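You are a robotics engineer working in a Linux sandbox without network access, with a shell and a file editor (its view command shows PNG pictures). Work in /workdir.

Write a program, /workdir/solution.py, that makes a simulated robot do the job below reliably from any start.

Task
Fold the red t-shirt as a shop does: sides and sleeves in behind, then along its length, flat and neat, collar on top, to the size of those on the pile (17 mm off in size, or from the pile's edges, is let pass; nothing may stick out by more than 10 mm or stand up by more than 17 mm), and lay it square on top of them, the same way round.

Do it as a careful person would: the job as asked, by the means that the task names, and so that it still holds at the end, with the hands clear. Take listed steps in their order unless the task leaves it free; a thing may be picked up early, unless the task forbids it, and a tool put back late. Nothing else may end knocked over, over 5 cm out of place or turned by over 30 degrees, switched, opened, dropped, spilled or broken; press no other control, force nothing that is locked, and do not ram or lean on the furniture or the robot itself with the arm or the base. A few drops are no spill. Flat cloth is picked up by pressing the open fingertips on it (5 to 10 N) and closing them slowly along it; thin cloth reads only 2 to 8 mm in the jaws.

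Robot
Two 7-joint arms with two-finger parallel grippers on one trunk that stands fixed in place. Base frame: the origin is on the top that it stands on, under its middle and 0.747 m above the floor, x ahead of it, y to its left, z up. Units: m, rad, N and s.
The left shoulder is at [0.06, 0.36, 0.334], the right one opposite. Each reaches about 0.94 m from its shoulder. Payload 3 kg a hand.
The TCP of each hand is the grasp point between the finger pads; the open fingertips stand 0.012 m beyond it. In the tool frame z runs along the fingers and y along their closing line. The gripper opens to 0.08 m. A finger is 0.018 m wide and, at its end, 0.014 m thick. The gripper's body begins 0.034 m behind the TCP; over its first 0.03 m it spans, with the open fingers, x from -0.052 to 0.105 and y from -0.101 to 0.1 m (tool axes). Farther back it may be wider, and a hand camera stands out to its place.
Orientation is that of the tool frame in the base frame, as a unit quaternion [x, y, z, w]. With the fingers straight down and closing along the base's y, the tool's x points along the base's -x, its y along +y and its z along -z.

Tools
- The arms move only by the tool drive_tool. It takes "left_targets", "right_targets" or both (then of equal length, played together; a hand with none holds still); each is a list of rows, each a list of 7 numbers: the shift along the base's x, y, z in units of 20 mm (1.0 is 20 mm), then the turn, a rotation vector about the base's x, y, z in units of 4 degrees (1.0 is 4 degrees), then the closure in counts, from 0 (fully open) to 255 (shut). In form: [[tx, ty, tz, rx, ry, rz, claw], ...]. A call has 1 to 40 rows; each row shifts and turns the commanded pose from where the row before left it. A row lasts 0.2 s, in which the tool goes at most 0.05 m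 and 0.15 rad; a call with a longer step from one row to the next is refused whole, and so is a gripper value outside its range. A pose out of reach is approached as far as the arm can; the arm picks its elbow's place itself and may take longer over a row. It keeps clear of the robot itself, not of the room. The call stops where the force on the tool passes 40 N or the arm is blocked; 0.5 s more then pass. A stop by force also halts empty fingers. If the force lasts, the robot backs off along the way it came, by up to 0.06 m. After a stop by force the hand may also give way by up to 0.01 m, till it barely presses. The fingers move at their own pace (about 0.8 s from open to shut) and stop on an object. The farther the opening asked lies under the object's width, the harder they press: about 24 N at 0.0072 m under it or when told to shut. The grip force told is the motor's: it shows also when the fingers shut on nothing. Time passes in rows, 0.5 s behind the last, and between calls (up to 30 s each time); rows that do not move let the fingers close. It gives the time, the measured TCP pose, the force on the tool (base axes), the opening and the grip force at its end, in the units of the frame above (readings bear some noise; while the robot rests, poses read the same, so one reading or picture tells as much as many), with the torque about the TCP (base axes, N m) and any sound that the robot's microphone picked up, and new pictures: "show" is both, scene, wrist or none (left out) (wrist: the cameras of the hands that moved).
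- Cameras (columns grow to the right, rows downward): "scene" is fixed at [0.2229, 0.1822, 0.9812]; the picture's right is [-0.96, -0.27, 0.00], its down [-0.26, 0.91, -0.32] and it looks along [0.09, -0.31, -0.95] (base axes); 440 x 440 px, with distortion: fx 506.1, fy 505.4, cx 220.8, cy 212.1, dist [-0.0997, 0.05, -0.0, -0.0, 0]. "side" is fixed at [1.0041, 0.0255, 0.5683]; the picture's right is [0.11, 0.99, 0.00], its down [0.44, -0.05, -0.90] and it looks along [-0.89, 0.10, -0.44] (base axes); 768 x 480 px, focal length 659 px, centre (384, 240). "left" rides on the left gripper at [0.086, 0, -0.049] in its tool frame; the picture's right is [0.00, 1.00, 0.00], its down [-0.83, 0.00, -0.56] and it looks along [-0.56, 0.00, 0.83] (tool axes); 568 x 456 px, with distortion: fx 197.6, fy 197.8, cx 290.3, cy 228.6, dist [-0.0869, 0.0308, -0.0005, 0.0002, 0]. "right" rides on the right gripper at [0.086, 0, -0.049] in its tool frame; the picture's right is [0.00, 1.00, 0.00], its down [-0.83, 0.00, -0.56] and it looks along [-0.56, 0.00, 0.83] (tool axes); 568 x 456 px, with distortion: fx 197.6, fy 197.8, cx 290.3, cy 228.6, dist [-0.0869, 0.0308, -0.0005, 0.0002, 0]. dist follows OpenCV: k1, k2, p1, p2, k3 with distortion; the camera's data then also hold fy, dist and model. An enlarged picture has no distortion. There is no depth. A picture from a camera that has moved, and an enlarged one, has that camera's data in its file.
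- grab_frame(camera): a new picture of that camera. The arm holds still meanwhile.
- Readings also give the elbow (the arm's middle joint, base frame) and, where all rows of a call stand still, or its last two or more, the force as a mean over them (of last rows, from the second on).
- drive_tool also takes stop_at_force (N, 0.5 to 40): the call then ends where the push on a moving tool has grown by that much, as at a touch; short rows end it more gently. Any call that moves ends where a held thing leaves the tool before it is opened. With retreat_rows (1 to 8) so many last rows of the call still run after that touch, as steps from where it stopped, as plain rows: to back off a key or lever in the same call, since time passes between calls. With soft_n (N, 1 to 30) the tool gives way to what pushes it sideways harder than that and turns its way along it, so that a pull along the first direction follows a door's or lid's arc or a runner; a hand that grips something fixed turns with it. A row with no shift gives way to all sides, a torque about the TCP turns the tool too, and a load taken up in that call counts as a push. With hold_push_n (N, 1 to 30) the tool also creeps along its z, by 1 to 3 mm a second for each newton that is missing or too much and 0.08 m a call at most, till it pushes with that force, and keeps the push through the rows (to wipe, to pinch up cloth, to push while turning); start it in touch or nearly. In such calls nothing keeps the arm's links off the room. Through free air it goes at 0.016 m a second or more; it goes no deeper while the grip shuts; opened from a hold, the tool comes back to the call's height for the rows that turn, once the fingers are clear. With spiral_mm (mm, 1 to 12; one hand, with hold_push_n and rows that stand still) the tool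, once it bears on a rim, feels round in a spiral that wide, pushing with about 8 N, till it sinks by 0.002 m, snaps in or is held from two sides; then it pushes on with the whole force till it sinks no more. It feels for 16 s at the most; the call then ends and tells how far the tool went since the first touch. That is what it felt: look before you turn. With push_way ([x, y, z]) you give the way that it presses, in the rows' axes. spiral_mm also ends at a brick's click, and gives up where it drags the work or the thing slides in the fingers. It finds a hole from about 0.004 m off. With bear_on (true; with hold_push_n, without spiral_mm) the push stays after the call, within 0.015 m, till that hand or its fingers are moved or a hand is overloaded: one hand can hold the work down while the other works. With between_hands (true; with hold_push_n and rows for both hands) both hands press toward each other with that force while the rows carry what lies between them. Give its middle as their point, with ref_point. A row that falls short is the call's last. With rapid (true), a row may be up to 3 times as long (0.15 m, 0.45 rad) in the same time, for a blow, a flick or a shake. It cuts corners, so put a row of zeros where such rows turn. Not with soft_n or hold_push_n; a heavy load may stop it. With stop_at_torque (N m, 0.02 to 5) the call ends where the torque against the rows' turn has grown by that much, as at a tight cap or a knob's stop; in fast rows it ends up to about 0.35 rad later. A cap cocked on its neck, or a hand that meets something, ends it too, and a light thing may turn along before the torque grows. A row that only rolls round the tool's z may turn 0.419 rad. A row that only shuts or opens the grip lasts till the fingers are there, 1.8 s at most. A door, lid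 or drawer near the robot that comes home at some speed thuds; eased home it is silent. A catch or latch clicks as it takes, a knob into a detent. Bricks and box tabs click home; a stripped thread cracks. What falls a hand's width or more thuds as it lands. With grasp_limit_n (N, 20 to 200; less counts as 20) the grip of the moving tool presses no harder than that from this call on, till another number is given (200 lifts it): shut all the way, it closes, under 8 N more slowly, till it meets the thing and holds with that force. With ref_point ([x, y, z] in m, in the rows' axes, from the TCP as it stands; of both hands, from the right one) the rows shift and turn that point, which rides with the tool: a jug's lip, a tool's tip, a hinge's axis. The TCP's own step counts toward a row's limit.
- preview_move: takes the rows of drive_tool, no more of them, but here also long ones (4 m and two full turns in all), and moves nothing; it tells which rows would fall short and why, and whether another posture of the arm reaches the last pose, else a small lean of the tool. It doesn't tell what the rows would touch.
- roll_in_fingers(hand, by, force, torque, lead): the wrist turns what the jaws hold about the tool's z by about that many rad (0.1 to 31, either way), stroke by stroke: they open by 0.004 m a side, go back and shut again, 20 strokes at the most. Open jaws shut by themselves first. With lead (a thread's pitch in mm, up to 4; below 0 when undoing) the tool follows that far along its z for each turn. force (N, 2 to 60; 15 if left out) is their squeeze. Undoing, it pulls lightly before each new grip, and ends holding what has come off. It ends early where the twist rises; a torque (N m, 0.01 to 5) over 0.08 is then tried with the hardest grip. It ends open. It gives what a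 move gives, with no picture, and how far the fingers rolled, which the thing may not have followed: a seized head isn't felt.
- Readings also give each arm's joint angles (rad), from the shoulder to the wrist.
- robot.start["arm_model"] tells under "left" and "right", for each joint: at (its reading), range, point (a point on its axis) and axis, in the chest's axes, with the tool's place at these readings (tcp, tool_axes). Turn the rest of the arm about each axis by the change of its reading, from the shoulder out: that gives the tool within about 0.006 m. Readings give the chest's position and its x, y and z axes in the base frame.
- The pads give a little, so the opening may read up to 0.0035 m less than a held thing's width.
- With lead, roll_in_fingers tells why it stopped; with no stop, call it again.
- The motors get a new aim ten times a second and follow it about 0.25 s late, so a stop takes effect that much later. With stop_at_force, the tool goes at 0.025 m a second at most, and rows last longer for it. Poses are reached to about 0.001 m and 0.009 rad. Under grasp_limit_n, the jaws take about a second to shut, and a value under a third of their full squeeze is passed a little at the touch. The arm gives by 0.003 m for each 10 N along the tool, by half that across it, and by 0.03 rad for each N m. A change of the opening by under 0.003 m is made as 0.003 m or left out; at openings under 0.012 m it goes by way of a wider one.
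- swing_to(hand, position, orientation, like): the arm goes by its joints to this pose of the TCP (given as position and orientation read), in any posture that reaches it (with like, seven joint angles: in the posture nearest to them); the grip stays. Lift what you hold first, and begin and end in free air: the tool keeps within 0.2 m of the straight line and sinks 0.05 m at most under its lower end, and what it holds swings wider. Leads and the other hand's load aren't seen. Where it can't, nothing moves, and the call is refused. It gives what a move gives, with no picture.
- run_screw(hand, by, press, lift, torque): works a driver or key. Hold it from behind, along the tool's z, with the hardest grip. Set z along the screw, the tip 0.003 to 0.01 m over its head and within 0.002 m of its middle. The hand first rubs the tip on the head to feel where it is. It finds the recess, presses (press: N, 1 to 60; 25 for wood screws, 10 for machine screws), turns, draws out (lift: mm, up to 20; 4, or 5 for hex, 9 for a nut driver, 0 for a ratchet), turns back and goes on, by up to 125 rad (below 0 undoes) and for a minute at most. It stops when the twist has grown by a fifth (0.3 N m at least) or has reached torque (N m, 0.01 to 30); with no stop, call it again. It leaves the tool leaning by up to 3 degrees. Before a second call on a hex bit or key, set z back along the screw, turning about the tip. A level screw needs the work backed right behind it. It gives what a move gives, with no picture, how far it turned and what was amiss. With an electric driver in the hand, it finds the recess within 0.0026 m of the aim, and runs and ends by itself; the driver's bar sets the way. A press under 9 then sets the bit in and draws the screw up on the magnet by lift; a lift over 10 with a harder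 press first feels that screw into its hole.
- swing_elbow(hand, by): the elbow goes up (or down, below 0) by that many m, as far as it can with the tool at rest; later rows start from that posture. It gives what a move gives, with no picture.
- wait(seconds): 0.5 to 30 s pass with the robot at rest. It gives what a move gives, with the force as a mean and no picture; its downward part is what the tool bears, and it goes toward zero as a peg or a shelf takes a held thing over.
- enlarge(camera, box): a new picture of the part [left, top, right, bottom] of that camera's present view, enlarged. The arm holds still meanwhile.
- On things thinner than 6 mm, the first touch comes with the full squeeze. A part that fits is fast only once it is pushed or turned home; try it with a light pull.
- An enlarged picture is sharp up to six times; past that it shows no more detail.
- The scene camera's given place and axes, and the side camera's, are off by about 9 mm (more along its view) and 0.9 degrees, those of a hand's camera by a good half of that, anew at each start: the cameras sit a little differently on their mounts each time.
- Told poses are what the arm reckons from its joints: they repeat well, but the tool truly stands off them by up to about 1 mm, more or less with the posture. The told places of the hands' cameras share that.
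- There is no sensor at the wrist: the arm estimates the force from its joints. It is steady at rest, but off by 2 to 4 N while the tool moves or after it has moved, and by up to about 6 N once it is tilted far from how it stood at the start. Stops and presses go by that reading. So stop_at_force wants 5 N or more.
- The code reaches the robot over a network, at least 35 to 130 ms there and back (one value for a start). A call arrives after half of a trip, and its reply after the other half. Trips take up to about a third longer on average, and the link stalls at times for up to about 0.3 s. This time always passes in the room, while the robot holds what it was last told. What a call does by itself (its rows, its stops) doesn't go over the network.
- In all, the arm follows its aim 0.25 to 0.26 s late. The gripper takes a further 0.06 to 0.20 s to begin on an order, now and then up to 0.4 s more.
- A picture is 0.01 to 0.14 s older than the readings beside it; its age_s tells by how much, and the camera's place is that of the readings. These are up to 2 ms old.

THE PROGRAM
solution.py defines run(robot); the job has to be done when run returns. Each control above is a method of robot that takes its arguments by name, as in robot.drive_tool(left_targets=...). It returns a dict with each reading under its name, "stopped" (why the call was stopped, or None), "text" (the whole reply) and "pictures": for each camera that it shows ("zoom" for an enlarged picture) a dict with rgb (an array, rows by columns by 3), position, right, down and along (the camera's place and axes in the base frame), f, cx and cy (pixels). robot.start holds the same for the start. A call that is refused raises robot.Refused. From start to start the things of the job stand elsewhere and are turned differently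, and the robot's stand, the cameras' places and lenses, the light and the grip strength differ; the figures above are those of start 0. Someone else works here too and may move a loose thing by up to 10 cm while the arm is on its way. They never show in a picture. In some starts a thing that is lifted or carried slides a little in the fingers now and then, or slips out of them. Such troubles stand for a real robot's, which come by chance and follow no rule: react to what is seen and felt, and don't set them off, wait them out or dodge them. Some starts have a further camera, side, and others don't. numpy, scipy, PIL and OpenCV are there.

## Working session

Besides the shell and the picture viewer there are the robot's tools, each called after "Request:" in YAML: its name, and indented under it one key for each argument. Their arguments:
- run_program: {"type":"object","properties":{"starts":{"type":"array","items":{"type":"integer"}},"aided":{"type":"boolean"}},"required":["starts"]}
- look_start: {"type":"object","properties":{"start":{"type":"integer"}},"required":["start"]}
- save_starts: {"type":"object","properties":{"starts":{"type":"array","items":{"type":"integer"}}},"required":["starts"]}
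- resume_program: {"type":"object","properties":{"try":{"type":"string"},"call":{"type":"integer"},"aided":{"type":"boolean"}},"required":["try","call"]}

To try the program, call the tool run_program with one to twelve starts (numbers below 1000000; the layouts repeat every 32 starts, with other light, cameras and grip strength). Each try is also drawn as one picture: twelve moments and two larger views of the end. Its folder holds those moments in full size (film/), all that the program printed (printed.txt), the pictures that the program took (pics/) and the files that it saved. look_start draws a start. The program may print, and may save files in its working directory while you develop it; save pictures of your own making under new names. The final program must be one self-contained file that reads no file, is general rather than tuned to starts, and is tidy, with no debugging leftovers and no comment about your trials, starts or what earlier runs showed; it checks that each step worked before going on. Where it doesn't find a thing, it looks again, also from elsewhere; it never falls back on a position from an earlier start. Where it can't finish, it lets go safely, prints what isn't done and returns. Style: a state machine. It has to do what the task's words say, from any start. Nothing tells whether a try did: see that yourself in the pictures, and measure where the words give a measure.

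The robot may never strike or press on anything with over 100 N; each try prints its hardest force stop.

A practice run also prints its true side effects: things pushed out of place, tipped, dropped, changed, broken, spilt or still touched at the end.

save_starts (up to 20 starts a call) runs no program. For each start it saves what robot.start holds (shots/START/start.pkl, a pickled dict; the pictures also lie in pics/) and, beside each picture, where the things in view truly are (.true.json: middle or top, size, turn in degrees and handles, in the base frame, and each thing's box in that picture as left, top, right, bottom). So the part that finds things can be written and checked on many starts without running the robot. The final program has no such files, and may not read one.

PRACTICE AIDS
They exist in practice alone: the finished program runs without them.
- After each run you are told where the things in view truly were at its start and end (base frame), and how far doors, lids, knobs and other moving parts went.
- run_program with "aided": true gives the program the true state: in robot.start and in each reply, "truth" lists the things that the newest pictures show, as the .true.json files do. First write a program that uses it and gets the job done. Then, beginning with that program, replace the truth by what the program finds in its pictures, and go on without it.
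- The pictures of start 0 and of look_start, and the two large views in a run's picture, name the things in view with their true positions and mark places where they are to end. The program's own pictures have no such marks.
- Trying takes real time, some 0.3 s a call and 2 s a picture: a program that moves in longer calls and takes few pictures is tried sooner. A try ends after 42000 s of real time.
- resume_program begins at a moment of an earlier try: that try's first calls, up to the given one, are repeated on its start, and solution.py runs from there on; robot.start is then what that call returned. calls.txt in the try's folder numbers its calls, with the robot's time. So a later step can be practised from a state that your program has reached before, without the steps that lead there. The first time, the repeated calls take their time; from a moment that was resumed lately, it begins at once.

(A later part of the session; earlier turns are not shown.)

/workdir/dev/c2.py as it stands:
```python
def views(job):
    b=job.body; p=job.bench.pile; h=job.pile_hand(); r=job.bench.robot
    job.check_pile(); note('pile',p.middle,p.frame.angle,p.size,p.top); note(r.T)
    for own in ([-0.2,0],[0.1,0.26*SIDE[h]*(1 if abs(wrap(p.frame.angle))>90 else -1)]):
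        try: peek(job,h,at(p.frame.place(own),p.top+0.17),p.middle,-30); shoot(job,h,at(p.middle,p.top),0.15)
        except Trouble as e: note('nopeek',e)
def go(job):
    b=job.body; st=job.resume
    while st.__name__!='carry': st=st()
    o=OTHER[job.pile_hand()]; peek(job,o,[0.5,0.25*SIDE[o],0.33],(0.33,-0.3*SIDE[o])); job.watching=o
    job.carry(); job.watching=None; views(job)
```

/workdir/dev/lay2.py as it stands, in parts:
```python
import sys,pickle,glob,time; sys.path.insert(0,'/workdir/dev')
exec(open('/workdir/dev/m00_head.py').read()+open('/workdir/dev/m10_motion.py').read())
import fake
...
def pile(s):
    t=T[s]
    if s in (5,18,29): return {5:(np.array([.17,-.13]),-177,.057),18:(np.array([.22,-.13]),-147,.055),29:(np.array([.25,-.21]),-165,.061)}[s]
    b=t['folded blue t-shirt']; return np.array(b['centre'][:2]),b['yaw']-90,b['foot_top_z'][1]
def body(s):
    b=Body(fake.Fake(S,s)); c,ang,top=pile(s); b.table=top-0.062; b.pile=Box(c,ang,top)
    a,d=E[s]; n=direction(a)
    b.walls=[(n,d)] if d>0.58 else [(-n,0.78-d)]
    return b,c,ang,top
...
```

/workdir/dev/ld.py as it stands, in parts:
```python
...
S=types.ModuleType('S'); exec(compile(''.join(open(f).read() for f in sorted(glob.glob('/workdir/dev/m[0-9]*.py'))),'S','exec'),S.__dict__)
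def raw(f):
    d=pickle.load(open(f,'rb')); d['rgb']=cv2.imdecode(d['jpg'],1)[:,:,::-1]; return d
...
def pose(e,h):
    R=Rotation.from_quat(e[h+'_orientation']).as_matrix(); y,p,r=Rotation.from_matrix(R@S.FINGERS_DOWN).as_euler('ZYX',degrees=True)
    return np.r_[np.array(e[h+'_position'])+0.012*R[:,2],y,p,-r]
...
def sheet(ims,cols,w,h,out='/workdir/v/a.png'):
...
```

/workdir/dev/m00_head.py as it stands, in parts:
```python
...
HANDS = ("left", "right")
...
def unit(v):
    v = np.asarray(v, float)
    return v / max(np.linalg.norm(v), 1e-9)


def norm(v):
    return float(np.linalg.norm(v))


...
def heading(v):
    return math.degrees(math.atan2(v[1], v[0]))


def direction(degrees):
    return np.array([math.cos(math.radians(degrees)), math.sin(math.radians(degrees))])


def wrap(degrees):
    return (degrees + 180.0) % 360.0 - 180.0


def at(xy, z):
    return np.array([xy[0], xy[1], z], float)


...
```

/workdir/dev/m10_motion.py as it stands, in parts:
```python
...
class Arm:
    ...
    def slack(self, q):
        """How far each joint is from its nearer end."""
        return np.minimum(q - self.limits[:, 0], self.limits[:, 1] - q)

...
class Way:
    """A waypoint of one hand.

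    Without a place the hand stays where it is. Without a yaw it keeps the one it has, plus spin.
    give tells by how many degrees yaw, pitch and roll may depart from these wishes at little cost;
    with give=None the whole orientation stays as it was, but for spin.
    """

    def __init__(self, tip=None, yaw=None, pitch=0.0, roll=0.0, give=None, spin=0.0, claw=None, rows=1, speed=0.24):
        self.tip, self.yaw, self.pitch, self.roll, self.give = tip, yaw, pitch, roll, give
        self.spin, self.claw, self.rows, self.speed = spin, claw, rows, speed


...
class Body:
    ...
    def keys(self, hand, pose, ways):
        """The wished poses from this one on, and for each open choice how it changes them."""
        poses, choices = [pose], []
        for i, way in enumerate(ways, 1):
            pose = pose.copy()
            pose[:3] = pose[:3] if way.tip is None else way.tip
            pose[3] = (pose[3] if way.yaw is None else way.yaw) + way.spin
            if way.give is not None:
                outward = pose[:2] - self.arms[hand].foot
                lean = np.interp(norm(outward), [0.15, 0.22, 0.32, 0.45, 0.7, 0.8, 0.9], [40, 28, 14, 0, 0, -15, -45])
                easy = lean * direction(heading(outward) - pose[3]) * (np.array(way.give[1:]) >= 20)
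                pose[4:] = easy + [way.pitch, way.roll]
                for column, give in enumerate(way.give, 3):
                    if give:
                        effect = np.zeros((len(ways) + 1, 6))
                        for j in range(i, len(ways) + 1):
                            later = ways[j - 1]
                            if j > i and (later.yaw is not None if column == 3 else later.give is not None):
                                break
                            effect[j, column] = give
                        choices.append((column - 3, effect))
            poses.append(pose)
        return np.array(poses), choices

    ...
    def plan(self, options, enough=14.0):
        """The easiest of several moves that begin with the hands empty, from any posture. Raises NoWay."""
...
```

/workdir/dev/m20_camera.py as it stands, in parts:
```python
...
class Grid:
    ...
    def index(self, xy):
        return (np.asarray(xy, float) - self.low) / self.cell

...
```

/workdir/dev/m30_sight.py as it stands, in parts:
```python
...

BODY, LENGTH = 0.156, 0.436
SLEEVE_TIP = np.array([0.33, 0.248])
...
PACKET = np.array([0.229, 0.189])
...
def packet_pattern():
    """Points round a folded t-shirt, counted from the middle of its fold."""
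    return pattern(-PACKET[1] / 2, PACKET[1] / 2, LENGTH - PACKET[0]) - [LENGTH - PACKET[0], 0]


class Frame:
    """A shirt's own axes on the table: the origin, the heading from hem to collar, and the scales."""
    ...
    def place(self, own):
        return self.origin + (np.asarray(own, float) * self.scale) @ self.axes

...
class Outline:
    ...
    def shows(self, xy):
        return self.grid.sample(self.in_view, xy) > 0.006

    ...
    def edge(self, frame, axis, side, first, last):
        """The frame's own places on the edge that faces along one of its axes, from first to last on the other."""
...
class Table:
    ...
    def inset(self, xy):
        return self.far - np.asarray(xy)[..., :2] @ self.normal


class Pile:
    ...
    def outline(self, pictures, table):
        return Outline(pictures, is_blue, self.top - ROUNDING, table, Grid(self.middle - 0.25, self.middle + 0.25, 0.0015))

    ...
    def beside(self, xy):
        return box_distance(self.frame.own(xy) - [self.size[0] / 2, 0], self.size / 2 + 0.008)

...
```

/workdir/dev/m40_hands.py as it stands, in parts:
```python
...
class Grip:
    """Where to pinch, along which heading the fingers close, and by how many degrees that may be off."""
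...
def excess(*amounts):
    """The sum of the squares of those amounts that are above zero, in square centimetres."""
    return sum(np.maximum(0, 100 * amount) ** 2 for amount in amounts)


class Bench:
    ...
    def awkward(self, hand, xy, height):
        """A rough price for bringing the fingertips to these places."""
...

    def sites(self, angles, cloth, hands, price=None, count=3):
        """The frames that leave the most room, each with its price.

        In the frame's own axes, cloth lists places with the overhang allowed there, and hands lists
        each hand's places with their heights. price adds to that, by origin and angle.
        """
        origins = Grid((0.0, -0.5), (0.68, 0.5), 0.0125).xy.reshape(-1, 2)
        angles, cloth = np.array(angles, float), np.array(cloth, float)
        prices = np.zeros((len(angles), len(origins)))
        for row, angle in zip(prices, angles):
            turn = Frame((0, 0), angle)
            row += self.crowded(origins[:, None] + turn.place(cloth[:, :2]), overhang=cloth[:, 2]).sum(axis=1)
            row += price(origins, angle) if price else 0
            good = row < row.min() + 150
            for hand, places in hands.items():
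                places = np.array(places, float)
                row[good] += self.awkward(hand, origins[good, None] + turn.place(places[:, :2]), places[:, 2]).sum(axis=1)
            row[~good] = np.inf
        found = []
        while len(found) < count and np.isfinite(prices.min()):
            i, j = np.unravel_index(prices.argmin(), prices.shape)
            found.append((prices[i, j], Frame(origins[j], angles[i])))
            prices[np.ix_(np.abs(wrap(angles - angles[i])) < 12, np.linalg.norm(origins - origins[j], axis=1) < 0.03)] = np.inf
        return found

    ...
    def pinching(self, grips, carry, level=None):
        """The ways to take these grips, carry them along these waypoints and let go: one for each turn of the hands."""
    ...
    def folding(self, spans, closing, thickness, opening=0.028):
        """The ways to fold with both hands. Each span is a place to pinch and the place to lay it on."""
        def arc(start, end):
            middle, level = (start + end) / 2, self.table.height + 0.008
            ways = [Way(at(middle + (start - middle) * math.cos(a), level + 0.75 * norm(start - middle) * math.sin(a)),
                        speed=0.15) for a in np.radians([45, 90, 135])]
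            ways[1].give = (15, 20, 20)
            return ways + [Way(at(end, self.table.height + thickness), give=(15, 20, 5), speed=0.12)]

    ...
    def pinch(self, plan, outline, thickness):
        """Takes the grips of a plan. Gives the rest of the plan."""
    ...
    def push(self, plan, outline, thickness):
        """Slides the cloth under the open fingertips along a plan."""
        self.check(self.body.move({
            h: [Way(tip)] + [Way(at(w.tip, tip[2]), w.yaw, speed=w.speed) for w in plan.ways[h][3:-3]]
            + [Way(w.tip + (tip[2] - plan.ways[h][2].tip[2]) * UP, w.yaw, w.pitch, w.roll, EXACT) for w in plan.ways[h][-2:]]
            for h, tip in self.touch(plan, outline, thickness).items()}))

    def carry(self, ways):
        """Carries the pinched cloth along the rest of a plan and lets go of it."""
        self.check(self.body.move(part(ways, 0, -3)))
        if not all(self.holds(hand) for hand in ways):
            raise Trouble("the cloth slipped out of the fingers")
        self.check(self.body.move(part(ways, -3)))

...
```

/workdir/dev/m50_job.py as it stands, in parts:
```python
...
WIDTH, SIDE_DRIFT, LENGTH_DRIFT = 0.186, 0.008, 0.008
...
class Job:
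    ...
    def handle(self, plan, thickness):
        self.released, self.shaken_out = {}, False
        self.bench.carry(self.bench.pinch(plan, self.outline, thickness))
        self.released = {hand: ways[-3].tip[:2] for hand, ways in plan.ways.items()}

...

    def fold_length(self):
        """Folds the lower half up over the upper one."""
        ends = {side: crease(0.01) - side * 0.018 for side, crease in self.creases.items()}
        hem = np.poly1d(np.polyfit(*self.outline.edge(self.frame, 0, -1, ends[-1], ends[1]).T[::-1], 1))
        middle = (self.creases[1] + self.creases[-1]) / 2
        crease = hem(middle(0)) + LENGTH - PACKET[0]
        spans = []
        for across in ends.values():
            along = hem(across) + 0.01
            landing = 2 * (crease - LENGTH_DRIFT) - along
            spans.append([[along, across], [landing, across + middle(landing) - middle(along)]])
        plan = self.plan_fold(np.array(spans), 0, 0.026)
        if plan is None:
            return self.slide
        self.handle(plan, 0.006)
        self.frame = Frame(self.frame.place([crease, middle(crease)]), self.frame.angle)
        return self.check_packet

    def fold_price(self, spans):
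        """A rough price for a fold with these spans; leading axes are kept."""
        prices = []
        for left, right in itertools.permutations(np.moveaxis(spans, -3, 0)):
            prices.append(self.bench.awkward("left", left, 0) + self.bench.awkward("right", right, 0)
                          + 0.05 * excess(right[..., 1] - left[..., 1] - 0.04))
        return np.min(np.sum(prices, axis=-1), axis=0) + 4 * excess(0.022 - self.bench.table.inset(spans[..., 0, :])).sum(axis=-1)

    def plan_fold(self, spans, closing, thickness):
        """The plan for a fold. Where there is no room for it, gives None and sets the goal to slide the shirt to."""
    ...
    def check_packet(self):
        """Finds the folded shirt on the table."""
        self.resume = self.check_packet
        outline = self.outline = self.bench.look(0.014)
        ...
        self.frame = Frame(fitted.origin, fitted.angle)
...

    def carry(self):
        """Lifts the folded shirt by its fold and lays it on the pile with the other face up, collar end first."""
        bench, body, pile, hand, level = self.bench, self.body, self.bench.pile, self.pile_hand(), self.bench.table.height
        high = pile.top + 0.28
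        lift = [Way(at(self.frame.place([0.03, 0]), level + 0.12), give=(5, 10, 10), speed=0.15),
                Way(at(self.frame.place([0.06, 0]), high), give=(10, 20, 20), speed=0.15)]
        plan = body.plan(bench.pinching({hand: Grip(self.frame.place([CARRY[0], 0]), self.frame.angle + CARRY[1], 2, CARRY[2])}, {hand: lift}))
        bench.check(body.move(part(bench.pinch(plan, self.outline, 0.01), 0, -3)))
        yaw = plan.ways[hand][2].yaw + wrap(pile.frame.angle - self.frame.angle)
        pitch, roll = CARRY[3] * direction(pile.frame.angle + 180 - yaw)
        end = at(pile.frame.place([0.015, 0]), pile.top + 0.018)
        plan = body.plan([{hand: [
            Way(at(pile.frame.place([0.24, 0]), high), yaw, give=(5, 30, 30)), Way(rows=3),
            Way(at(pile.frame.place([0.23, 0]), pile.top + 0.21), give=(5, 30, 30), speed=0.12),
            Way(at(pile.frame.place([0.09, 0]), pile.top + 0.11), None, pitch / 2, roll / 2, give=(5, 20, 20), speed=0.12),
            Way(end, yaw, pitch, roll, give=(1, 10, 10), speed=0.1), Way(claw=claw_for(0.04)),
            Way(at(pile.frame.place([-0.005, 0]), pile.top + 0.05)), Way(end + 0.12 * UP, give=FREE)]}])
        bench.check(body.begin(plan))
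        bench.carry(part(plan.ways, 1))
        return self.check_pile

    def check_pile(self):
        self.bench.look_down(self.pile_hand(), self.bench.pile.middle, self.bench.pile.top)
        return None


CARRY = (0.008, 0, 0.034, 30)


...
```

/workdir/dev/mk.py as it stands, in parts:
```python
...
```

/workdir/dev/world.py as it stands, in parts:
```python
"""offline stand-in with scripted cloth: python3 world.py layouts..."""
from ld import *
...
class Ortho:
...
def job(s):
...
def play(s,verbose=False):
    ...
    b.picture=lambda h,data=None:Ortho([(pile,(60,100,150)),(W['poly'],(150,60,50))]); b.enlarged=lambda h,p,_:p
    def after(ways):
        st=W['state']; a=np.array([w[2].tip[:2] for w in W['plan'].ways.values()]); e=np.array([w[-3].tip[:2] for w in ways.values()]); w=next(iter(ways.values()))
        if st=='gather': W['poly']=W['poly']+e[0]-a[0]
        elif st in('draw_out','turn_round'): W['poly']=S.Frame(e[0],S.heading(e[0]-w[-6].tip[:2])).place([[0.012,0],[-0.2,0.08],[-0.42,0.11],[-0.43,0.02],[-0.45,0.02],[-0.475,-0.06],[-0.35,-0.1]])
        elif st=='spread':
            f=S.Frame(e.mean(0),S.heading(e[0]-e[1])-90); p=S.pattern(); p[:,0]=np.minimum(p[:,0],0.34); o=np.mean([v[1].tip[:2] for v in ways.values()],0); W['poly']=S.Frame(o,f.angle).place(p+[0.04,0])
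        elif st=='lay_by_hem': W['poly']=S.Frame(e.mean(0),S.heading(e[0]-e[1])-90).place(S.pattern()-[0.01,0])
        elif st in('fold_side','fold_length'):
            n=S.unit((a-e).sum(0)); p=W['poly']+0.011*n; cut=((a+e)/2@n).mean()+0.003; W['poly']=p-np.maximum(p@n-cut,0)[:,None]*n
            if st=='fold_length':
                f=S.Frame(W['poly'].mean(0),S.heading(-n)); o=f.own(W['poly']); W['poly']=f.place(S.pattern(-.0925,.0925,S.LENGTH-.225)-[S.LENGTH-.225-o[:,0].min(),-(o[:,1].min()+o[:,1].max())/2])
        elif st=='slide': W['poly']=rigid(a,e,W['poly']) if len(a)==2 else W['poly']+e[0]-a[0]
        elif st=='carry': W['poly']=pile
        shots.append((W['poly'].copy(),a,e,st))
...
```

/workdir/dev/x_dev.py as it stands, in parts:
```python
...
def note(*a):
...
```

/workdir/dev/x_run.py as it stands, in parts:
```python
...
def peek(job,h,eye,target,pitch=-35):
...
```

```bash
cat /workdir/runs/033_start32/notes.txt
```

```text
#0 (m0) survey t 0.0 w 0 open 0.22 top 0.058
[0.44, -0.3, 0.012, 0, 0, 0] err [-0.376, 0.024, 0.4] q [0.18, 0.33, -0.01, 2.72, 0.05, 0.09, 0.12] dq [-0.01, -0.0, 0.0, 0.0, 0.0, -0.0, -0.0] 0.8 1 [-0.5, -0.7, -1.2]
[0.36, -0.3, 0.012, 0, 0, 0] err [-1.028, -0.176, -0.1] q [0.2, 0.25, 0.02, 2.96, 0.07, -0.07, 0.15] dq [-0.0, -0.0, 0.0, 0.01, 0.0, -0.01, -0.0] 0.9 2 [-2.4, 0.9, -1.8]
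[0.36, -0.42, 0.012, 0, 0, 0] err [0.324, 0.824, -0.2] q [-0.2, 0.26, -0.02, 2.95, -0.11, -0.06, -0.11] dq [-0.0, 0.0, 0.0, -0.0, -0.0, -0.0, 0.01] 2.0 3 [-2.9, -0.3, -0.8]
[0.36, -0.3, 0.012, 40, 0, 0] err [0.384, -0.055, 0.1] q [0.16, 0.26, -0.04, 2.94, -0.26, -0.06, -0.32] dq [-0.02, -0.0, 0.02, -0.0, -0.0, 0.0, -0.0] 2.3 5 [-0.3, -1.4, 0.5]
[0.36, -0.3, 0.025, 0, 0, 15] err [0.067, -0.518, -0.088] q [1.37, 0.35, -0.87, 2.91, 0.29, 0.14, 0.23] dq [0.01, 0.0, -0.0, -0.0, 0.03, 0.01, -0.01] 1.9 6 [-0.2, -1.1, 0.0]
[0.36, -0.3, 0.025, 0, 0, -15] not enough aim for the right arm near [ 0.36 -0.3   0.02]
[0.4, -0.3, 0.015, 0, -12, 0] err [0.081, 0.023, 0.46] q [0.35, 0.35, -0.12, 2.93, 0.04, -0.34, 0.2] dq [0.06, -0.0, -0.06, -0.0, -0.04, 0.01, 0.05] 1.2 3 [-1.2, 1.1, -1.9]
[0.4, -0.22, 0.015, 0, -12, 0] err [-0.419, 0.421, -0.04] q [0.64, 0.36, -0.12, 2.86, 0.27, -0.26, 0.27] dq [0.02, -0.0, -0.01, -0.0, 0.02, 0.0, -0.0] 1.0 2 [-3.2, -1.1, -1.2]
[0.4, -0.22, 0.15, 0, 0, 0] not enough aim for the right arm near [ 0.4  -0.22  0.1 ]
[0.32, -0.36, 0.012, 0, 8, 0] err [-0.152, -0.155, -0.586] q [-0.05, 0.19, 0.03, 3.0, -0.07, 0.08, 0.04] dq [0.01, 0.0, 0.0, 0.0, 0.04, -0.01, -0.04] 1.5 4 [0.1, 1.9, -1.2]
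[0.4, -0.22, 0.15, 0, 0, 0] err [-0.148, 0.1, 0.3] q [0.11, -0.22, 0.31, 2.82, 0.13, 0.53, 0.3] dq [0.02, 0.0, -0.03, -0.0, -0.01, 0.0, 0.01] 1.6 5 [-1.7, 0.7, -1.5]
END t 18.9 w 13
```

```bash
cd /workdir/dev; python3 - <<'E'
s=open('m10_motion.py').read()
s=s.replace('''        """How far each joint is from its nearer end."""
        return np.minimum(q - self.limits[:, 0], self.limits[:, 1] - q)''','''        """How far each joint is from its nearer end, and the arm from having shoulder and wrist straight at once."""
        bent = np.hypot(q[..., 1:2], q[..., 5:6]) + 0.05
        return np.concatenate([np.minimum(q - self.limits[:, 0], self.limits[:, 1] - q), bent], -1)''')
open('m10_motion.py','w').write(s)
E
cat > t1.py <<'E'
from world import *
j=job(22); b=j.bench; body=j.body
for x0,y0,ang in((0.12,0,0),(0.14,0.01,-5),(0.16,0,0),(0.18,0,0),(0.16,-0.03,15),(0.14,0.06,-15),(0.14,0.1,-30)):
  for play in(15,35):
    f=S.Frame((x0,y0),ang); spans=f.place(np.array([[[0.01,s*0.075],[0.39,s*0.075]] for s in(1,-1)]))
    opts=b.folding(spans,ang,0.026)[:4]
    for o in opts:
        for w in o.values(): w[0].give=(play,20,0)
    try:
        P=body.plan(opts,30); print(x0,y0,ang,play,P.index,round(P.cost),[(round(w[2].yaw),round(w[2].pitch)) for w in P.ways.values()])
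    except S.NoWay as e: print(x0,y0,ang,play,e)
E
python3 t1.py
```

```text
0.12 0 0 15 not enough reach for the right arm near [ 0.13 -0.08  0.08]
0.12 0 0 35 not enough reach for the left arm near [0.13 0.08 0.02]
0.14 0.01 -5 15 not enough reach for the right arm near [ 0.14 -0.07  0.08]
0.14 0.01 -5 35 not enough reach for the left arm near [ 0.16  0.08 -0.  ]
0.16 0 0 15 not enough reach for the left arm near [ 0.17  0.08 -0.  ]
0.16 0 0 35 not enough reach for the left arm near [0.17 0.08 0.08]
0.18 0 0 15 0 49 [(-89, -1), (84, -1)]
0.18 0 0 35 0 49 [(-92, -1), (52, 0)]
0.16 -0.03 15 15 not enough reach for the right arm near [ 0.19 -0.1   0.08]
0.16 -0.03 15 35 not enough reach for the left arm near [0.41 0.12 0.12]
0.14 0.06 -15 15 not enough reach for the left arm near [0.17 0.13 0.08]
0.14 0.06 -15 35 not enough reach for the left arm near [0.17 0.13 0.08]
0.14 0.1 -30 15 not enough reach for the left arm near [0.19 0.16 0.08]
0.14 0.1 -30 35 not enough reach for the left arm near [0.19 0.16 0.08]
```

```bash
cd /workdir/dev; python3 - <<'E'
s=open('world.py').read()
s=s.replace("    def after(ways):","    b.pile.measure_height=lambda *a:None\n    def after(ways):")
open('world.py','w').write(s)
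E
V=1 python3 world.py 22 4 2>&1 | tail; python3 mk.py "go=go,watch=1,state='check_folds'" 031_start54 107 c2.py
```

```text
22 draw_out 1 spread 3 lay_by_hem 2 fold_side 3 fold_side 1 fold_length [room for the other arm near [ 0.15 -0.06  0.08] 4s] 15 slide 1 fold_length 15 measure_pile carry 1 3
4 draw_out gather 0 draw_out 1 spread 5 lay_by_hem 6 fold_side 3 fold_side 31 fold_length [room for the right arm near [0.09 0.06 0.08] 4s] 19 slide 1 fold_length 19 measure_pile carry 4 1
resume 031_start54 at call 107 fold_length
```

Request:
resume_program:
  try: "031_start54"
  call: 107
  aided: true

```text
start 54: the program ran to its end; ended at 277 s after 77 calls; force stops 0; side effects: none; picture: runs/034_start54/film.png
truly, at the start (base frame, m): red t-shirt middle [0.226, 0.037, 0.014], its own corners (two of the hem, then the upper outer ends) [[0.281, 0.049, -0.005], [0.221, 0.032, -0.006], [0.207, 0.105, -0.006], [0.245, -0.084, -0.006]], the middle of its top edge [0.174, 0.013, -0.006], 22% lying open; folded blue t-shirt middle [0.293, 0.499, 0.044], turned 67.0 degrees; folded yellow t-shirt middle [0.286, 0.506, 0.023], turned 68.0 degrees; folded green t-shirt middle [0.289, 0.497, 0.003], turned 65.0 degrees
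truly, at the end (base frame, m): red t-shirt middle [0.276, 0.495, 0.075], its own corners (two of the hem, then the upper outer ends) [[0.219, 0.635, 0.045], [0.152, 0.478, 0.059], [0.251, 0.522, 0.103], [0.232, 0.464, 0.083]], the middle of its top edge [0.189, 0.533, 0.085], 27% lying open; folded blue t-shirt middle [0.293, 0.499, 0.044], turned 67.0 degrees; folded yellow t-shirt middle [0.286, 0.506, 0.023], turned 68.0 degrees; folded green t-shirt middle [0.289, 0.497, 0.003], turned 65.0 degrees
```

```bash
cat /workdir/runs/034_start54/notes.txt | cut -c1-330
```

```text
#0 (m0) check_folds t 171.8 w 0 open 0.53 top 0.024
#4 (m0) fold_length t 171.8 w 2 open 0.53 top 0.024
   noplan 8 not enough room for the left arm near [ 0.15 -0.08  0.08]
   plan 0 of 8 cost 15.1 s 0.2 l [0.339, 0.217][10, 27]->[0.46, -0.145, 0.019][2, 43, 1] r [0.193, 0.165][19, -9]->[0.313, -0.19, 0.019][19, 10, 1]
#4 (m0) slide t 171.8 w 8 open 0.53 top 0.024
   plan 0 of 12 cost 1.0 s 0.1 l [0.24, 0.04][-12, 4]->[0.336, 0.127, -0.007][-78, 4, 0] r [0.45, -0.08][74, 3]->[0.312, -0.114, -0.007][8, 3, 0]
#15 (m15) check_folds t 191.1 w 76 open 0.55 top 0.021
#20 (m16) fold_length t 193.8 w 80 open 0.55 top 0.021
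   plan 0 of 8 cost 14.2 s 0.2 l [0.333, 0.216][10, 26]->[0.468, -0.147, 0.019][2, 41, 1] r [0.19, 0.154][20, -8]->[0.319, -0.192, 0.019][18, 9, 0]
   press l z0.0040 y0.0015 F[-1.2, -0.8, 6.3] r z0.0037 y0.0012 F[0.5, 0.1, 4.2]
   shut 0.002 0.004
#30 (m30) check_packet t 211.7 w 156 open 0.29 top 0.029
#35 (m31) measure_pile t 214.2 w 159 open 0.29 top 0.029
   plan 0 of 5 cost 0.0 s 0.0 l [0.35, 0.527][30, 18]->[0.375, 0.484, 0.308][30, 18, 0]
#45 (m45) carry t 225.4 w 167 open 0.29 top 0.029
   plan 0 of 2 cost 0.2 s 0.0 l [0.33, -0.017][23, 0]->[0.35, -0.065, 0.335][23, 0, 0]
   press l z0.0064 y0.0024 F[0.2, 0.7, 3.8]
   shut 0.004
   plan 0 of 1 cost 2.7 s 0.1 l [0.18, 0.546][-114, -28]->[0.378, 0.461, 0.073][-113, -9, 30]
#72 (m71) check_pile t 267.5 w 494 open 0.27 top 0.118
pile [0.29, 0.499] 156.904 [0.22, 0.178] 0.055
{'name': 'red t-shirt', 'centre': [0.276, 0.495, 0.075], 'corners': [[0.219, 0.635, 0.045], [0.145, 0.471, 0.054], [0.319, 0.39, 0.066], [0.376, 0.523, 0.062]], 'top_z': 0.118, 'own_corners': [[0.219, 0.635, 0.045], [0.152, 0.478, 0.059], [0.251, 0.522, 0.103], [0.232, 0.464, 0.083]], 'lies_open': 0.27, 'neck': [0.189, 0.533, 0.
   noplan 1 not enough reach for the left arm near [0.2  0.26 0.22]
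nopeek not enough reach for the left arm near [0.2  0.26 0.22]
END t 277.3 w 502
```

```bash
cd /workdir/dev; cat > zs.py <<'E'
"""zs.py run cols [first [last]]: zoom pictures"""
from ld import *
run=sys.argv[1]; c=int(sys.argv[2]); lo=int(sys.argv[3]) if len(sys.argv)>3 else 0; hi=int(sys.argv[4]) if len(sys.argv)>4 else 9999
fs=[f for f in sorted(glob.glob(f'../runs/{run}/p*_zoom.pkl')+glob.glob(f'../runs/{run}/p*_side.pkl')) if lo<=int(f.split('/')[-1][1:4])<=hi]
sheet([(raw(f)['rgb'],f.split('/')[-1][1:4]) for f in fs],c,1500//c,int(1500//c*0.85))
E
python3 zs.py 034_start54 5 19
```

```text
(no output)
```

View /workdir/v/a.png

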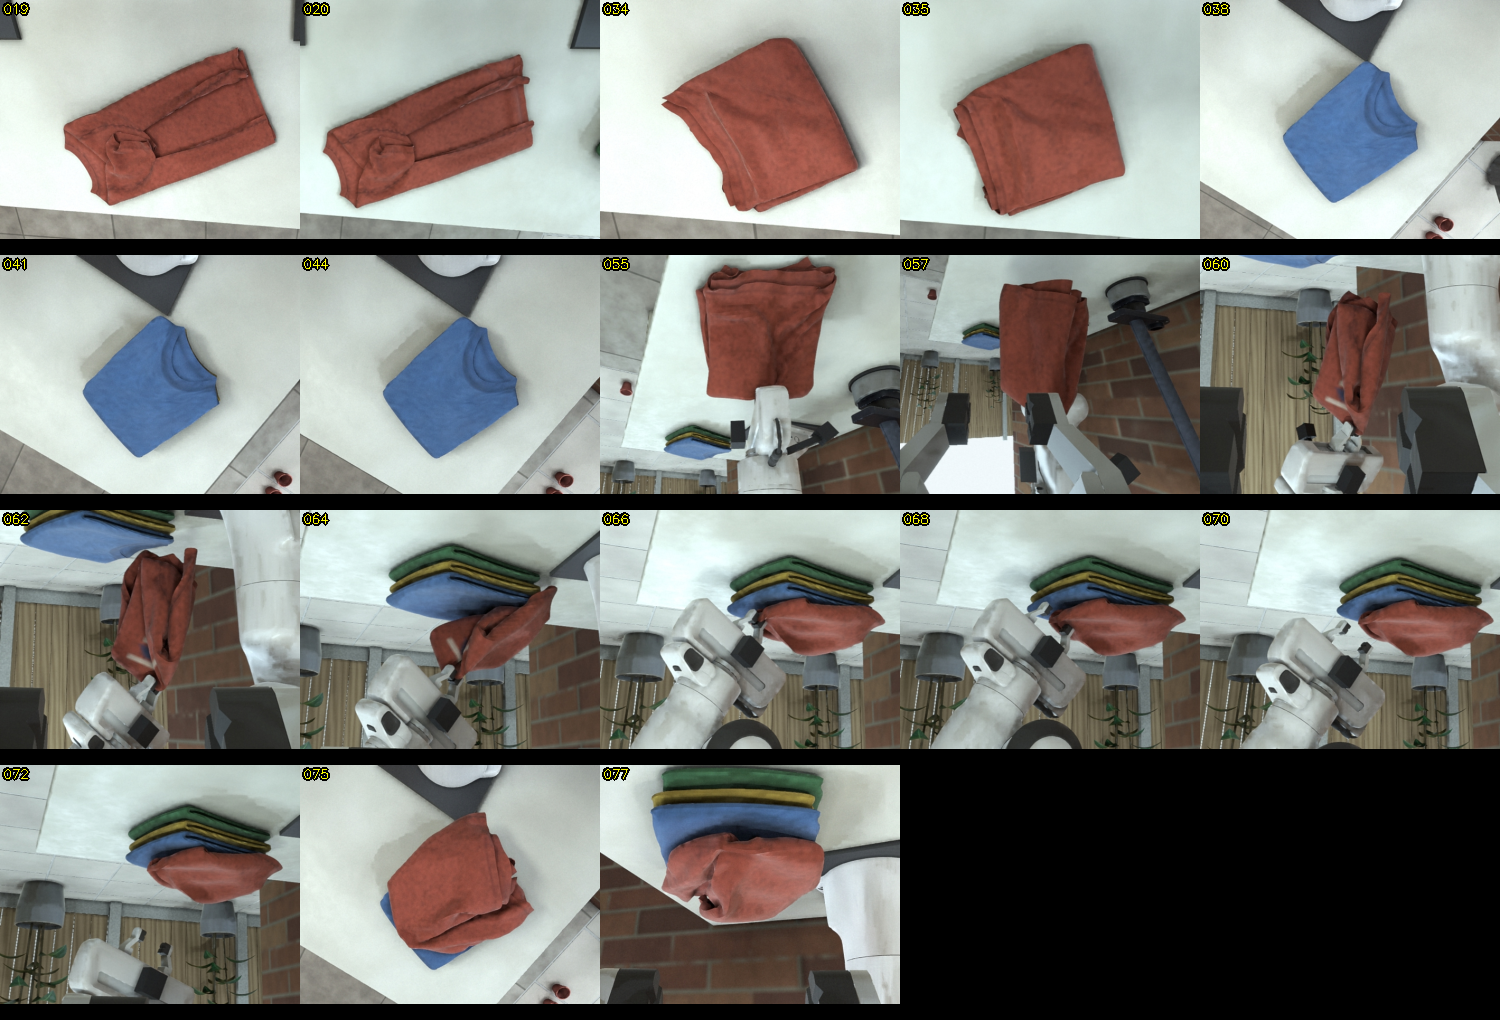

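```bash
cd /workdir/dev
cp m50_job.py /tmp/w/m50_hemfold.py; cp m50_job.py old_m50_hemfold.txt
python3 - <<'E'
s=open('m10_motion.py').read()
s=s.replace('''    with give=None the whole orientation stays as it was, but for spin.
    """

    def __init__(self, tip=None, yaw=None, pitch=0.0, roll=0.0, give=None, spin=0.0, claw=None, rows=1, speed=0.24):
        self.tip, self.yaw, self.pitch, self.roll, self.give = tip, yaw, pitch, roll, give
        self.spin, self.claw, self.rows, self.speed = spin, claw, rows, speed
''','''    with give=None the whole orientation stays as it was, but for spin. lean tips the wrist along
    the base's x and y by so many degrees, whatever the yaw.
    """

    def __init__(self, tip=None, yaw=None, pitch=0.0, roll=0.0, give=None, spin=0.0, lean=(0.0, 0.0),
                 claw=None, rows=1, speed=0.24):
        self.tip, self.yaw, self.pitch, self.roll, self.give = tip, yaw, pitch, roll, give
        self.spin, self.lean, self.claw, self.rows, self.speed = spin, lean, claw, rows, speed
''')
s=s.replace("pose[4:] = easy + [way.pitch, way.roll]\n","pose[4:] = easy + [way.pitch, way.roll] + norm(way.lean) * direction(heading(way.lean) - pose[3])\n")
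open('m10_motion.py','w').write(s)
s=open('m40_hands.py').read()
s=s.replace("give=(15, 20, 5), speed=0.12)]","give=(15, 20, 12), lean=20 * unit(end - start), speed=0.12)]")
open('m40_hands.py','w').write(s)
s=open('m50_job.py').read()
a=s.index("    def fold_length(self):"); b=s.index("    def fold_price(self, spans):")
s=s[:a]+'''    def fold_length(self):
        """Folds the upper half back over the lower one, so that the collar comes to lie on top."""
        own = self.frame.own(self.outline.points)
        middle = (self.creases[1] + self.creases[-1]) / 2
        shoulders = []
        for side in (1, -1):
            place = np.array([SHOULDER, self.creases[side](SHOULDER) - side * 0.017])
            if self.outline.shows(self.frame.place([place + [0.01, 0]]))[0]:
                place[0] = own[np.abs(own[:, 1] - place[1]) < 0.002, 0].max()
            shoulders.append(place)
        crease = np.mean(shoulders, axis=0)[0] + LENGTH - SHOULDER - PACKET[0]
        spans = []
        for along, across in shoulders - np.array([0.007, 0]):
            landing = 2 * (crease + LENGTH_DRIFT) - along
            spans.append([[along, across], [landing, across + middle(landing) - middle(along)]])
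        plan = self.plan_fold(np.array(spans), 0, 0.022)
        if plan is None:
            return self.slide
        self.handle(plan, 0.006)
        self.frame = Frame(self.frame.place([crease, middle(crease)]), self.frame.angle + 180)
        return self.check_packet

'''+s[b:]
a=s.index("    def carry(self):"); b=s.index("    def check_pile(self):")
s=s[:a]+'''    def carry(self):
        """Draws the folded shirt up over the pile's edge by its leading end; hanging free, it would close up."""
        bench, body, pile, level = self.bench, self.body, self.bench.pile, self.bench.table.height
        centre, turn = np.array([0.105, 0.0]), wrap(pile.frame.angle - self.frame.angle)
        rim = pile.frame.place(packet_pattern()[::8])
        found = []
        for angle, hand in itertools.product(RAYS, HANDS):
            ray = direction(angle)
            own = centre + ray / np.max(np.abs(ray) / [0.075 if ray[0] > 0 else 0.09, 0.075])
            ahead, end = direction(pile.frame.angle + angle), pile.frame.place(own)
            backs = np.arange(0, 0.4, 0.01)
            foot = backs[np.argmax(pile.beside(end - backs[:, None] * ahead) > 0)]
            swept = rim - np.linspace(0.08, foot + 0.06, 5)[:, None, None] * ahead
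            price = (bench.awkward(hand, end - np.linspace(0, foot + 0.06, 5)[:, None] * ahead, 0.08).max()
                     + bench.blocked(swept).max(axis=1).sum())
            ways = [Way(at(self.frame.place(own), level + 0.02)),
                    Way(at(end - (foot + 0.08) * ahead, level + 0.03), spin=turn, speed=0.12),
                    Way(at(end - (foot + 0.02) * ahead, pile.top + LIFT), speed=0.1),
                    Way(at(end - 0.66 * foot * ahead, pile.top + LIFT), speed=0.1),
                    Way(at(end - 0.33 * foot * ahead, pile.top + 0.03), speed=0.1),
                    Way(at(end, pile.top + 0.012), speed=0.08)]
            found.append((price, bench.pinching({hand: Grip(self.frame.place(own), self.frame.angle + angle, 20, 0.03)}, {hand: ways})))
        found.sort(key=lambda f: f[0])
        plan = body.plan([ways for _, options in found[:6] for ways in options], 20)
        bench.carry(bench.pinch(plan, self.outline, 0.016))
        return self.check_pile

'''+s[b:]
s=s.replace("CARRY = (0.008, 0, 0.034, 30)","RAYS, LIFT = range(0, 360, 15), 0.05")
open('m50_job.py','w').write(s)
s=open('m30_sight.py').read()
s=s.replace("BODY, LENGTH = 0.156, 0.436","BODY, SHOULDER, LENGTH = 0.156, 0.419, 0.436")
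open('m30_sight.py','w').write(s)
s=open('m40_hands.py').read()
s=s.replace('''    def sites(self''','''    def blocked(self, xy):
        """A rough price for dragging cloth across these places."""
        return excess(-0.04 - self.table.inset(xy), 0.07 - np.linalg.norm(xy, axis=-1),
                      *[0.11 - np.linalg.norm(xy - arm.foot, axis=-1) for arm in self.body.arms.values()])

    def sites(self''')
open('m40_hands.py','w').write(s)
s=open('zs.py').read()
s=s.replace("sheet([(raw(f)['rgb'],","up=lambda d:d['rgb'][::-1,::-1] if d['down'][2]>0.05 else d['rgb']\nsheet([(up(raw(f)),")
open('zs.py','w').write(s)
E
V=1 D=carry python3 world.py 22 2>&1 | tail -14; echo "RAYS=[-45]" > c3.py; python3 mk.py "go=go,watch=1,state='check_folds'" 031_start54 107 c2.py c3.py
```

```text
   l [0.35, 0.2, 0.08][-28, 21, 0]
   l [0.35, 0.2, 0.02][-28, 21, 0]
   l [0.35, 0.2, -0.0][-28, 21, 0]
   l [0.35, 0.2, 0.02][-28, 21, 0]
   l [0.39, 0.28, 0.02][20, 21, 0]
   l [0.36, 0.33, 0.11][20, 21, 0]
   l [0.32, 0.43, 0.11][20, 21, 0] l.reach3=0.178
   l [0.29, 0.51, 0.08][20, 21, 0]
   l [0.26, 0.59, 0.07][20, 21, 0]
   l [0.26, 0.59, 0.07][20, 21, 0]
   l [0.26, 0.59, 0.1][20, 21, 0]
   l [0.28, 0.55, 0.15][18, 19, 5]
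22 draw_out 1 spread 3 lay_by_hem 2 fold_side 13 fold_side 3 fold_length 60 slide 1 fold_length 60 measure_pile carry 1
resume 031_start54 at call 107 fold_length
```

Request:
resume_program:
  try: "031_start54"
  call: 107
  aided: true

```text
start 54: the program ran to its end; ended at 272 s after 80 calls; force stops 0; side effects: none; picture: runs/035_start54/film.png
truly, at the start (base frame, m): red t-shirt middle [0.226, 0.037, 0.014], its own corners (two of the hem, then the upper outer ends) [[0.281, 0.049, -0.005], [0.221, 0.032, -0.006], [0.207, 0.105, -0.006], [0.245, -0.084, -0.006]], the middle of its top edge [0.174, 0.013, -0.006], 22% lying open; folded blue t-shirt middle [0.293, 0.499, 0.044], turned 67.0 degrees; folded yellow t-shirt middle [0.286, 0.506, 0.023], turned 68.0 degrees; folded green t-shirt middle [0.289, 0.497, 0.003], turned 65.0 degrees
truly, at the end (base frame, m): red t-shirt middle [0.294, 0.411, 0.041], its own corners (two of the hem, then the upper outer ends) [[0.246, 0.313, 0.008], [0.309, 0.384, 0.022], [0.237, 0.469, 0.056], [0.324, 0.352, 0.007]], the middle of its top edge [0.205, 0.536, 0.057], 33% lying open; folded blue t-shirt middle [0.293, 0.499, 0.044], turned 66.0 degrees; folded yellow t-shirt middle [0.286, 0.506, 0.023], turned 68.0 degrees; folded green t-shirt middle [0.289, 0.497, 0.003], turned 65.0 degrees
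```

```bash
cat /workdir/runs/035_start54/notes.txt | cut -c1-230; cd /workdir/dev; python3 zs.py 035_start54 5 19
```

```text
#0 (m0) check_folds t 171.8 w 0 open 0.53 top 0.024
#4 (m0) fold_length t 171.8 w 2 open 0.53 top 0.024
   plan 0 of 8 cost 33.5 s 1.7 l [0.478, -0.143][48, 32]->[0.314, 0.215, 0.015][36, 31, 13] r [0.341, -0.205][11, 3]->[0.177, 0.153, 0.015][12, -5, 9]
#4 (m0) slide t 171.8 w 5 open 0.53 top 0.024
   plan 0 of 12 cost 1.1 s 0.1 l [0.24, 0.04][-14, 4]->[0.319, 0.135, -0.007][-74, 4, 0] r [0.45, -0.08][71, 3]->[0.32, -0.107, -0.007][11, 3, 0]
#16 (m16) check_folds t 190.2 w 75 open 0.55 top 0.022
#21 (m17) fold_length t 192.8 w 79 open 0.55 top 0.022
   plan 0 of 8 cost 30.3 s 1.8 l [0.48, -0.138][49, 32]->[0.308, 0.212, 0.015][41, 32, 8] r [0.35, -0.206][17, 1]->[0.174, 0.151, 0.015][20, -2, 11]
   press l z0.0040 y0.0014 F[1.2, -1.7, 3.1] r z0.0054 y0.0005 F[-1.1, -0.6, 1.0]
   shut 0.002 0.002
#32 (m32) check_packet t 218.4 w 215 open 0.29 top 0.034
#37 (m33) measure_pile t 221.0 w 220 open 0.29 top 0.034
   plan 0 of 5 cost 0.0 s 0.0 l [0.35, 0.527][30, 18]->[0.375, 0.484, 0.308][30, 18, 0]
#47 (m47) carry t 232.1 w 229 open 0.29 top 0.034
   plan 0 of 4 cost 0.7 s 0.0 l [0.311, 0.212][-25, 22]->[0.255, 0.595, 0.068][16, 22, 0]
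   press l z0.0074 y0.0024 F[-0.6, -0.3, 6.9]
   shut 0.004
#75 (m74) check_pile t 264.1 w 462 open 0.33 top 0.088
pile [0.29, 0.499] 156.94 [0.219, 0.177] 0.056
{'name': 'red t-shirt', 'centre': [0.294, 0.411, 0.041], 'corners': [[0.279, 0.605, 0.062], [0.211, 0.587, 0.071], [0.238, 0.247, 0.003], [0.398, 0.366, 0.008]], 'top_z': 0.088, 'own_corners': [[0.246, 0.313, 0.008], [0.309, 0.384
   noplan 1 not enough reach for the left arm near [0.2  0.26 0.23]
nopeek not enough reach for the left arm near [0.2  0.26 0.23]
END t 272.1 w 467
```

View /workdir/v/a.png

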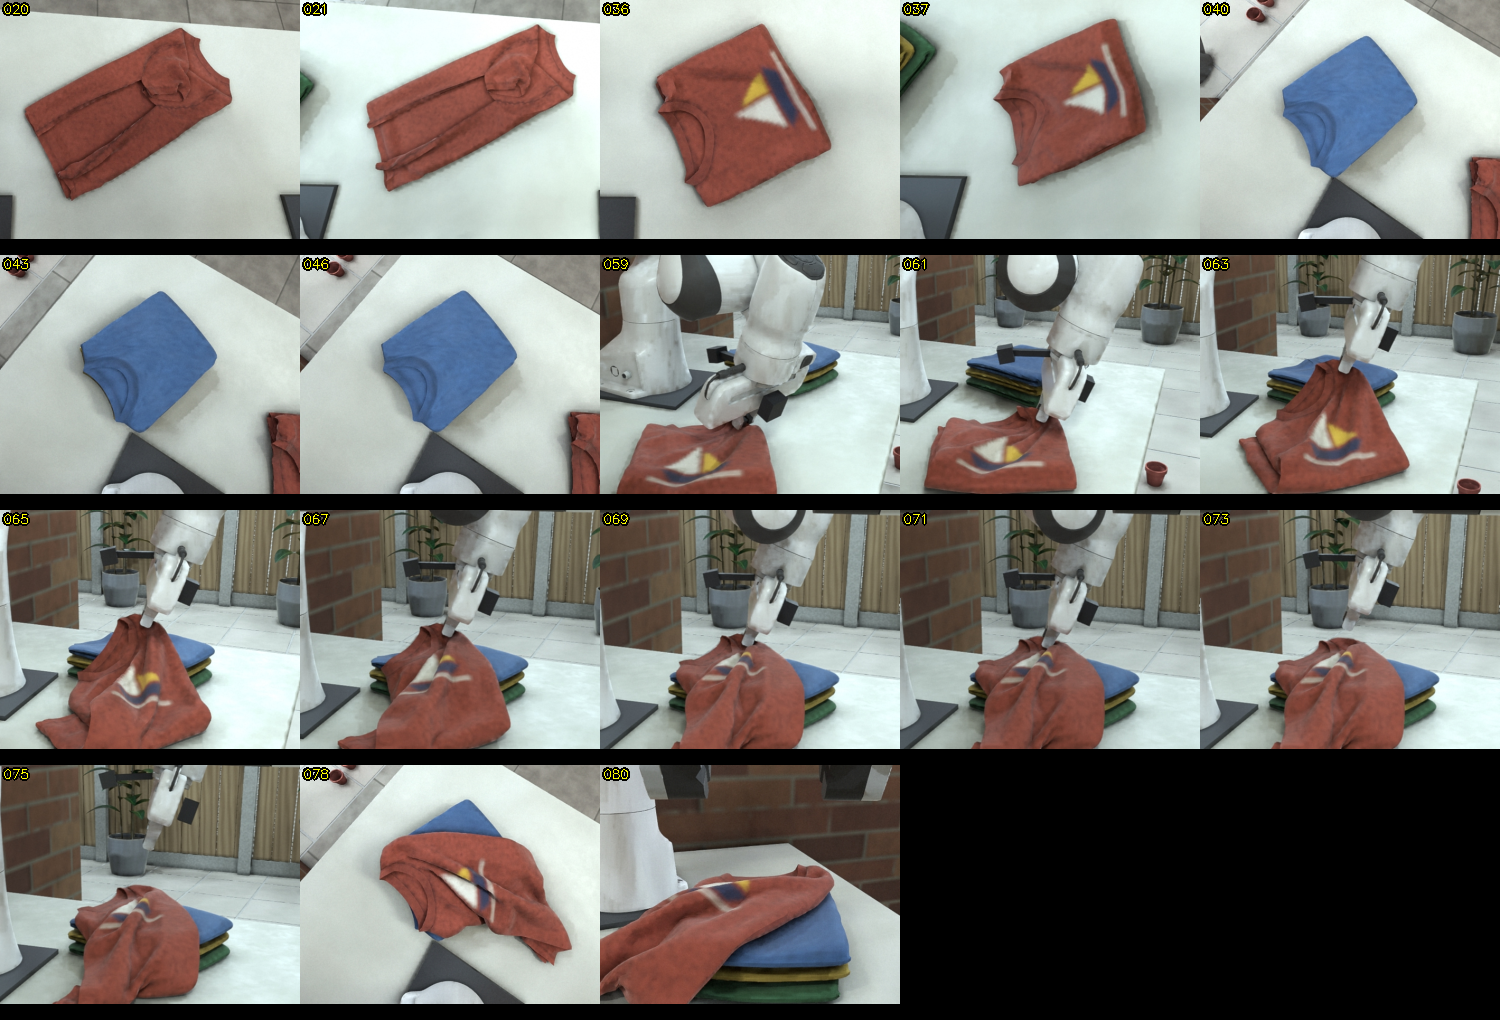

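```bash
cd /workdir/dev
cat > c3.py <<'E'
def carry(self):
    bench, body, pile, level, hand = self.bench, self.body, self.bench.pile, self.bench.table.height, 'left'
    own=np.array(OWN); pivot=np.array(PIVOT); arm=norm(own-pivot); ray=heading(own-pivot)
    P=pile.frame.place(pivot); ahead=direction(ENTRY); final=pile.frame.angle+ray; swing=wrap(final-ENTRY)
    backs=np.arange(0,0.4,0.01); foot=backs[np.argmax(pile.beside(P-backs[:,None]*ahead)>0)]
    ways=[Way(at(self.frame.place(own),level+0.02)),
          Way(at(P-(foot+0.09)*ahead,level+0.03),spin=wrap(ENTRY-self.frame.angle-ray),speed=0.12),
          Way(at(P-(foot+0.03)*ahead,pile.top+0.055),speed=0.1),
          Way(at(P-(foot-0.06)*ahead,pile.top+0.055),speed=0.1),
          Way(at(P+0.04*ahead,pile.top+0.025),speed=0.1),
          Way(at(P+arm*ahead,pile.top+0.015),speed=0.1)]
    for s in np.linspace(0,1,7)[1:]: ways.append(Way(at(P+arm*direction(ENTRY+s*swing),pile.top+0.015),spin=swing/6,speed=0.08))
    plan=body.plan(bench.pinching({hand:Grip(self.frame.place(own),self.frame.angle+ray,10,0.03)},{hand:ways}),20)
    bench.carry(bench.pinch(plan,self.outline,0.012))
Job.carry=carry
def twist(job,h,turn,goal):
    bench=job.bench; p=job.frame.place([0.11,0]); n=int(abs(turn)//30)+1
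    opts=[]
    for a in(0,90): opts+=bench.pinching({h:Grip(p,job.frame.angle+a,30,0.075)},{h:[Way(at(p+(goal-p)*(i+1)/n,bench.table.height),spin=turn/n,speed=0.1) for i in range(n)]})
    bench.push(job.body.plan(opts),job.outline,0.025)
    job.frame=Frame(goal-0.11*direction(job.frame.angle+turn),job.frame.angle+turn); a=job.frame.angle; job.check_packet(); note('twist',turn,'miss',wrap(job.frame.angle-a),job.frame.place([0.11,0])-goal)
def go(job):
    job.check_packet(); note(job.frame.origin,job.frame.angle)
    twist(job,'left',wrap(-95-job.frame.angle),np.array([0.33,0.05]))
    o='right'; peek(job,o,[0.55,-0.2,0.3],(0.3,0.35)); job.watching=o
    job.carry(); job.watching=None; views(job)
OWN,PIVOT,ENTRY=(0.01,0),(0.16,0),112
E
python3 mk.py "go=go,watch=1" 035_start54 47 c2.py c3.py
```

```text
resume 035_start54 at call 154 carry
```

Request:
resume_program:
  try: "035_start54"
  call: 154
  aided: true

```text
start 54: the program crashed; ended at 262 s after 22 calls; force stops 0; side effects: none; picture: runs/036_start54/film.png
truly, at the start (base frame, m): red t-shirt middle [0.226, 0.037, 0.014], its own corners (two of the hem, then the upper outer ends) [[0.281, 0.049, -0.005], [0.221, 0.032, -0.006], [0.207, 0.105, -0.006], [0.245, -0.084, -0.006]], the middle of its top edge [0.174, 0.013, -0.006], 22% lying open; folded blue t-shirt middle [0.293, 0.499, 0.044], turned 67.0 degrees; folded yellow t-shirt middle [0.286, 0.506, 0.023], turned 68.0 degrees; folded green t-shirt middle [0.289, 0.497, 0.003], turned 65.0 degrees
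truly, at the end (base frame, m): red t-shirt middle [0.308, 0.06, 0.005], its own corners (two of the hem, then the upper outer ends) [[0.209, 0.03, 0.003], [0.203, 0.108, 0.003], [0.293, 0.047, -0.003], [0.303, 0.092, 0.004]], the middle of its top edge [0.198, 0.058, 0.0], 28% lying open
Traceback (most recent call last):
  File "solution.py", line 1641, in run
    try: CONF.get('go',Job.run)(job)
         ~~~~~~~~~~~~~~~~~~~~~~^^^^^
  File "solution.py", line 1682, in go
    job.carry(); job.watching=None; views(job)
    ~~~~~~~~~^^
  File "solution.py", line 1608, in g
    return f(self)
  File "solution.py", line 1669, in carry
    plan=body.plan(bench.pinching({hand:Grip(self.frame.place(own),self.frame.angle+ray,10,0.03)},{hand:ways}),20)
  File "solution.py", line 1616, in plan
    try: P=plan0(self,options,*enough)
           ~~~~~^^^^^^^^^^^^^^^^^^^^^^
  File "solution.py", line 417, in plan
    raise why
  File "solution.py", line 407, in plan
    self.rows(settled, start, strict=True)
    ~~~~~~~~~^^^^^^^^^^^^^^^^^^^^^^^^^^^^^
  File "solution.py", line 378, in rows
    raise NoWay(f"not enough {kind} for the {hand} arm near {np.round(place, 2)}")
<run_path>.NoWay: not enough reach for the left arm near [0.19 0.64 0.07]
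```

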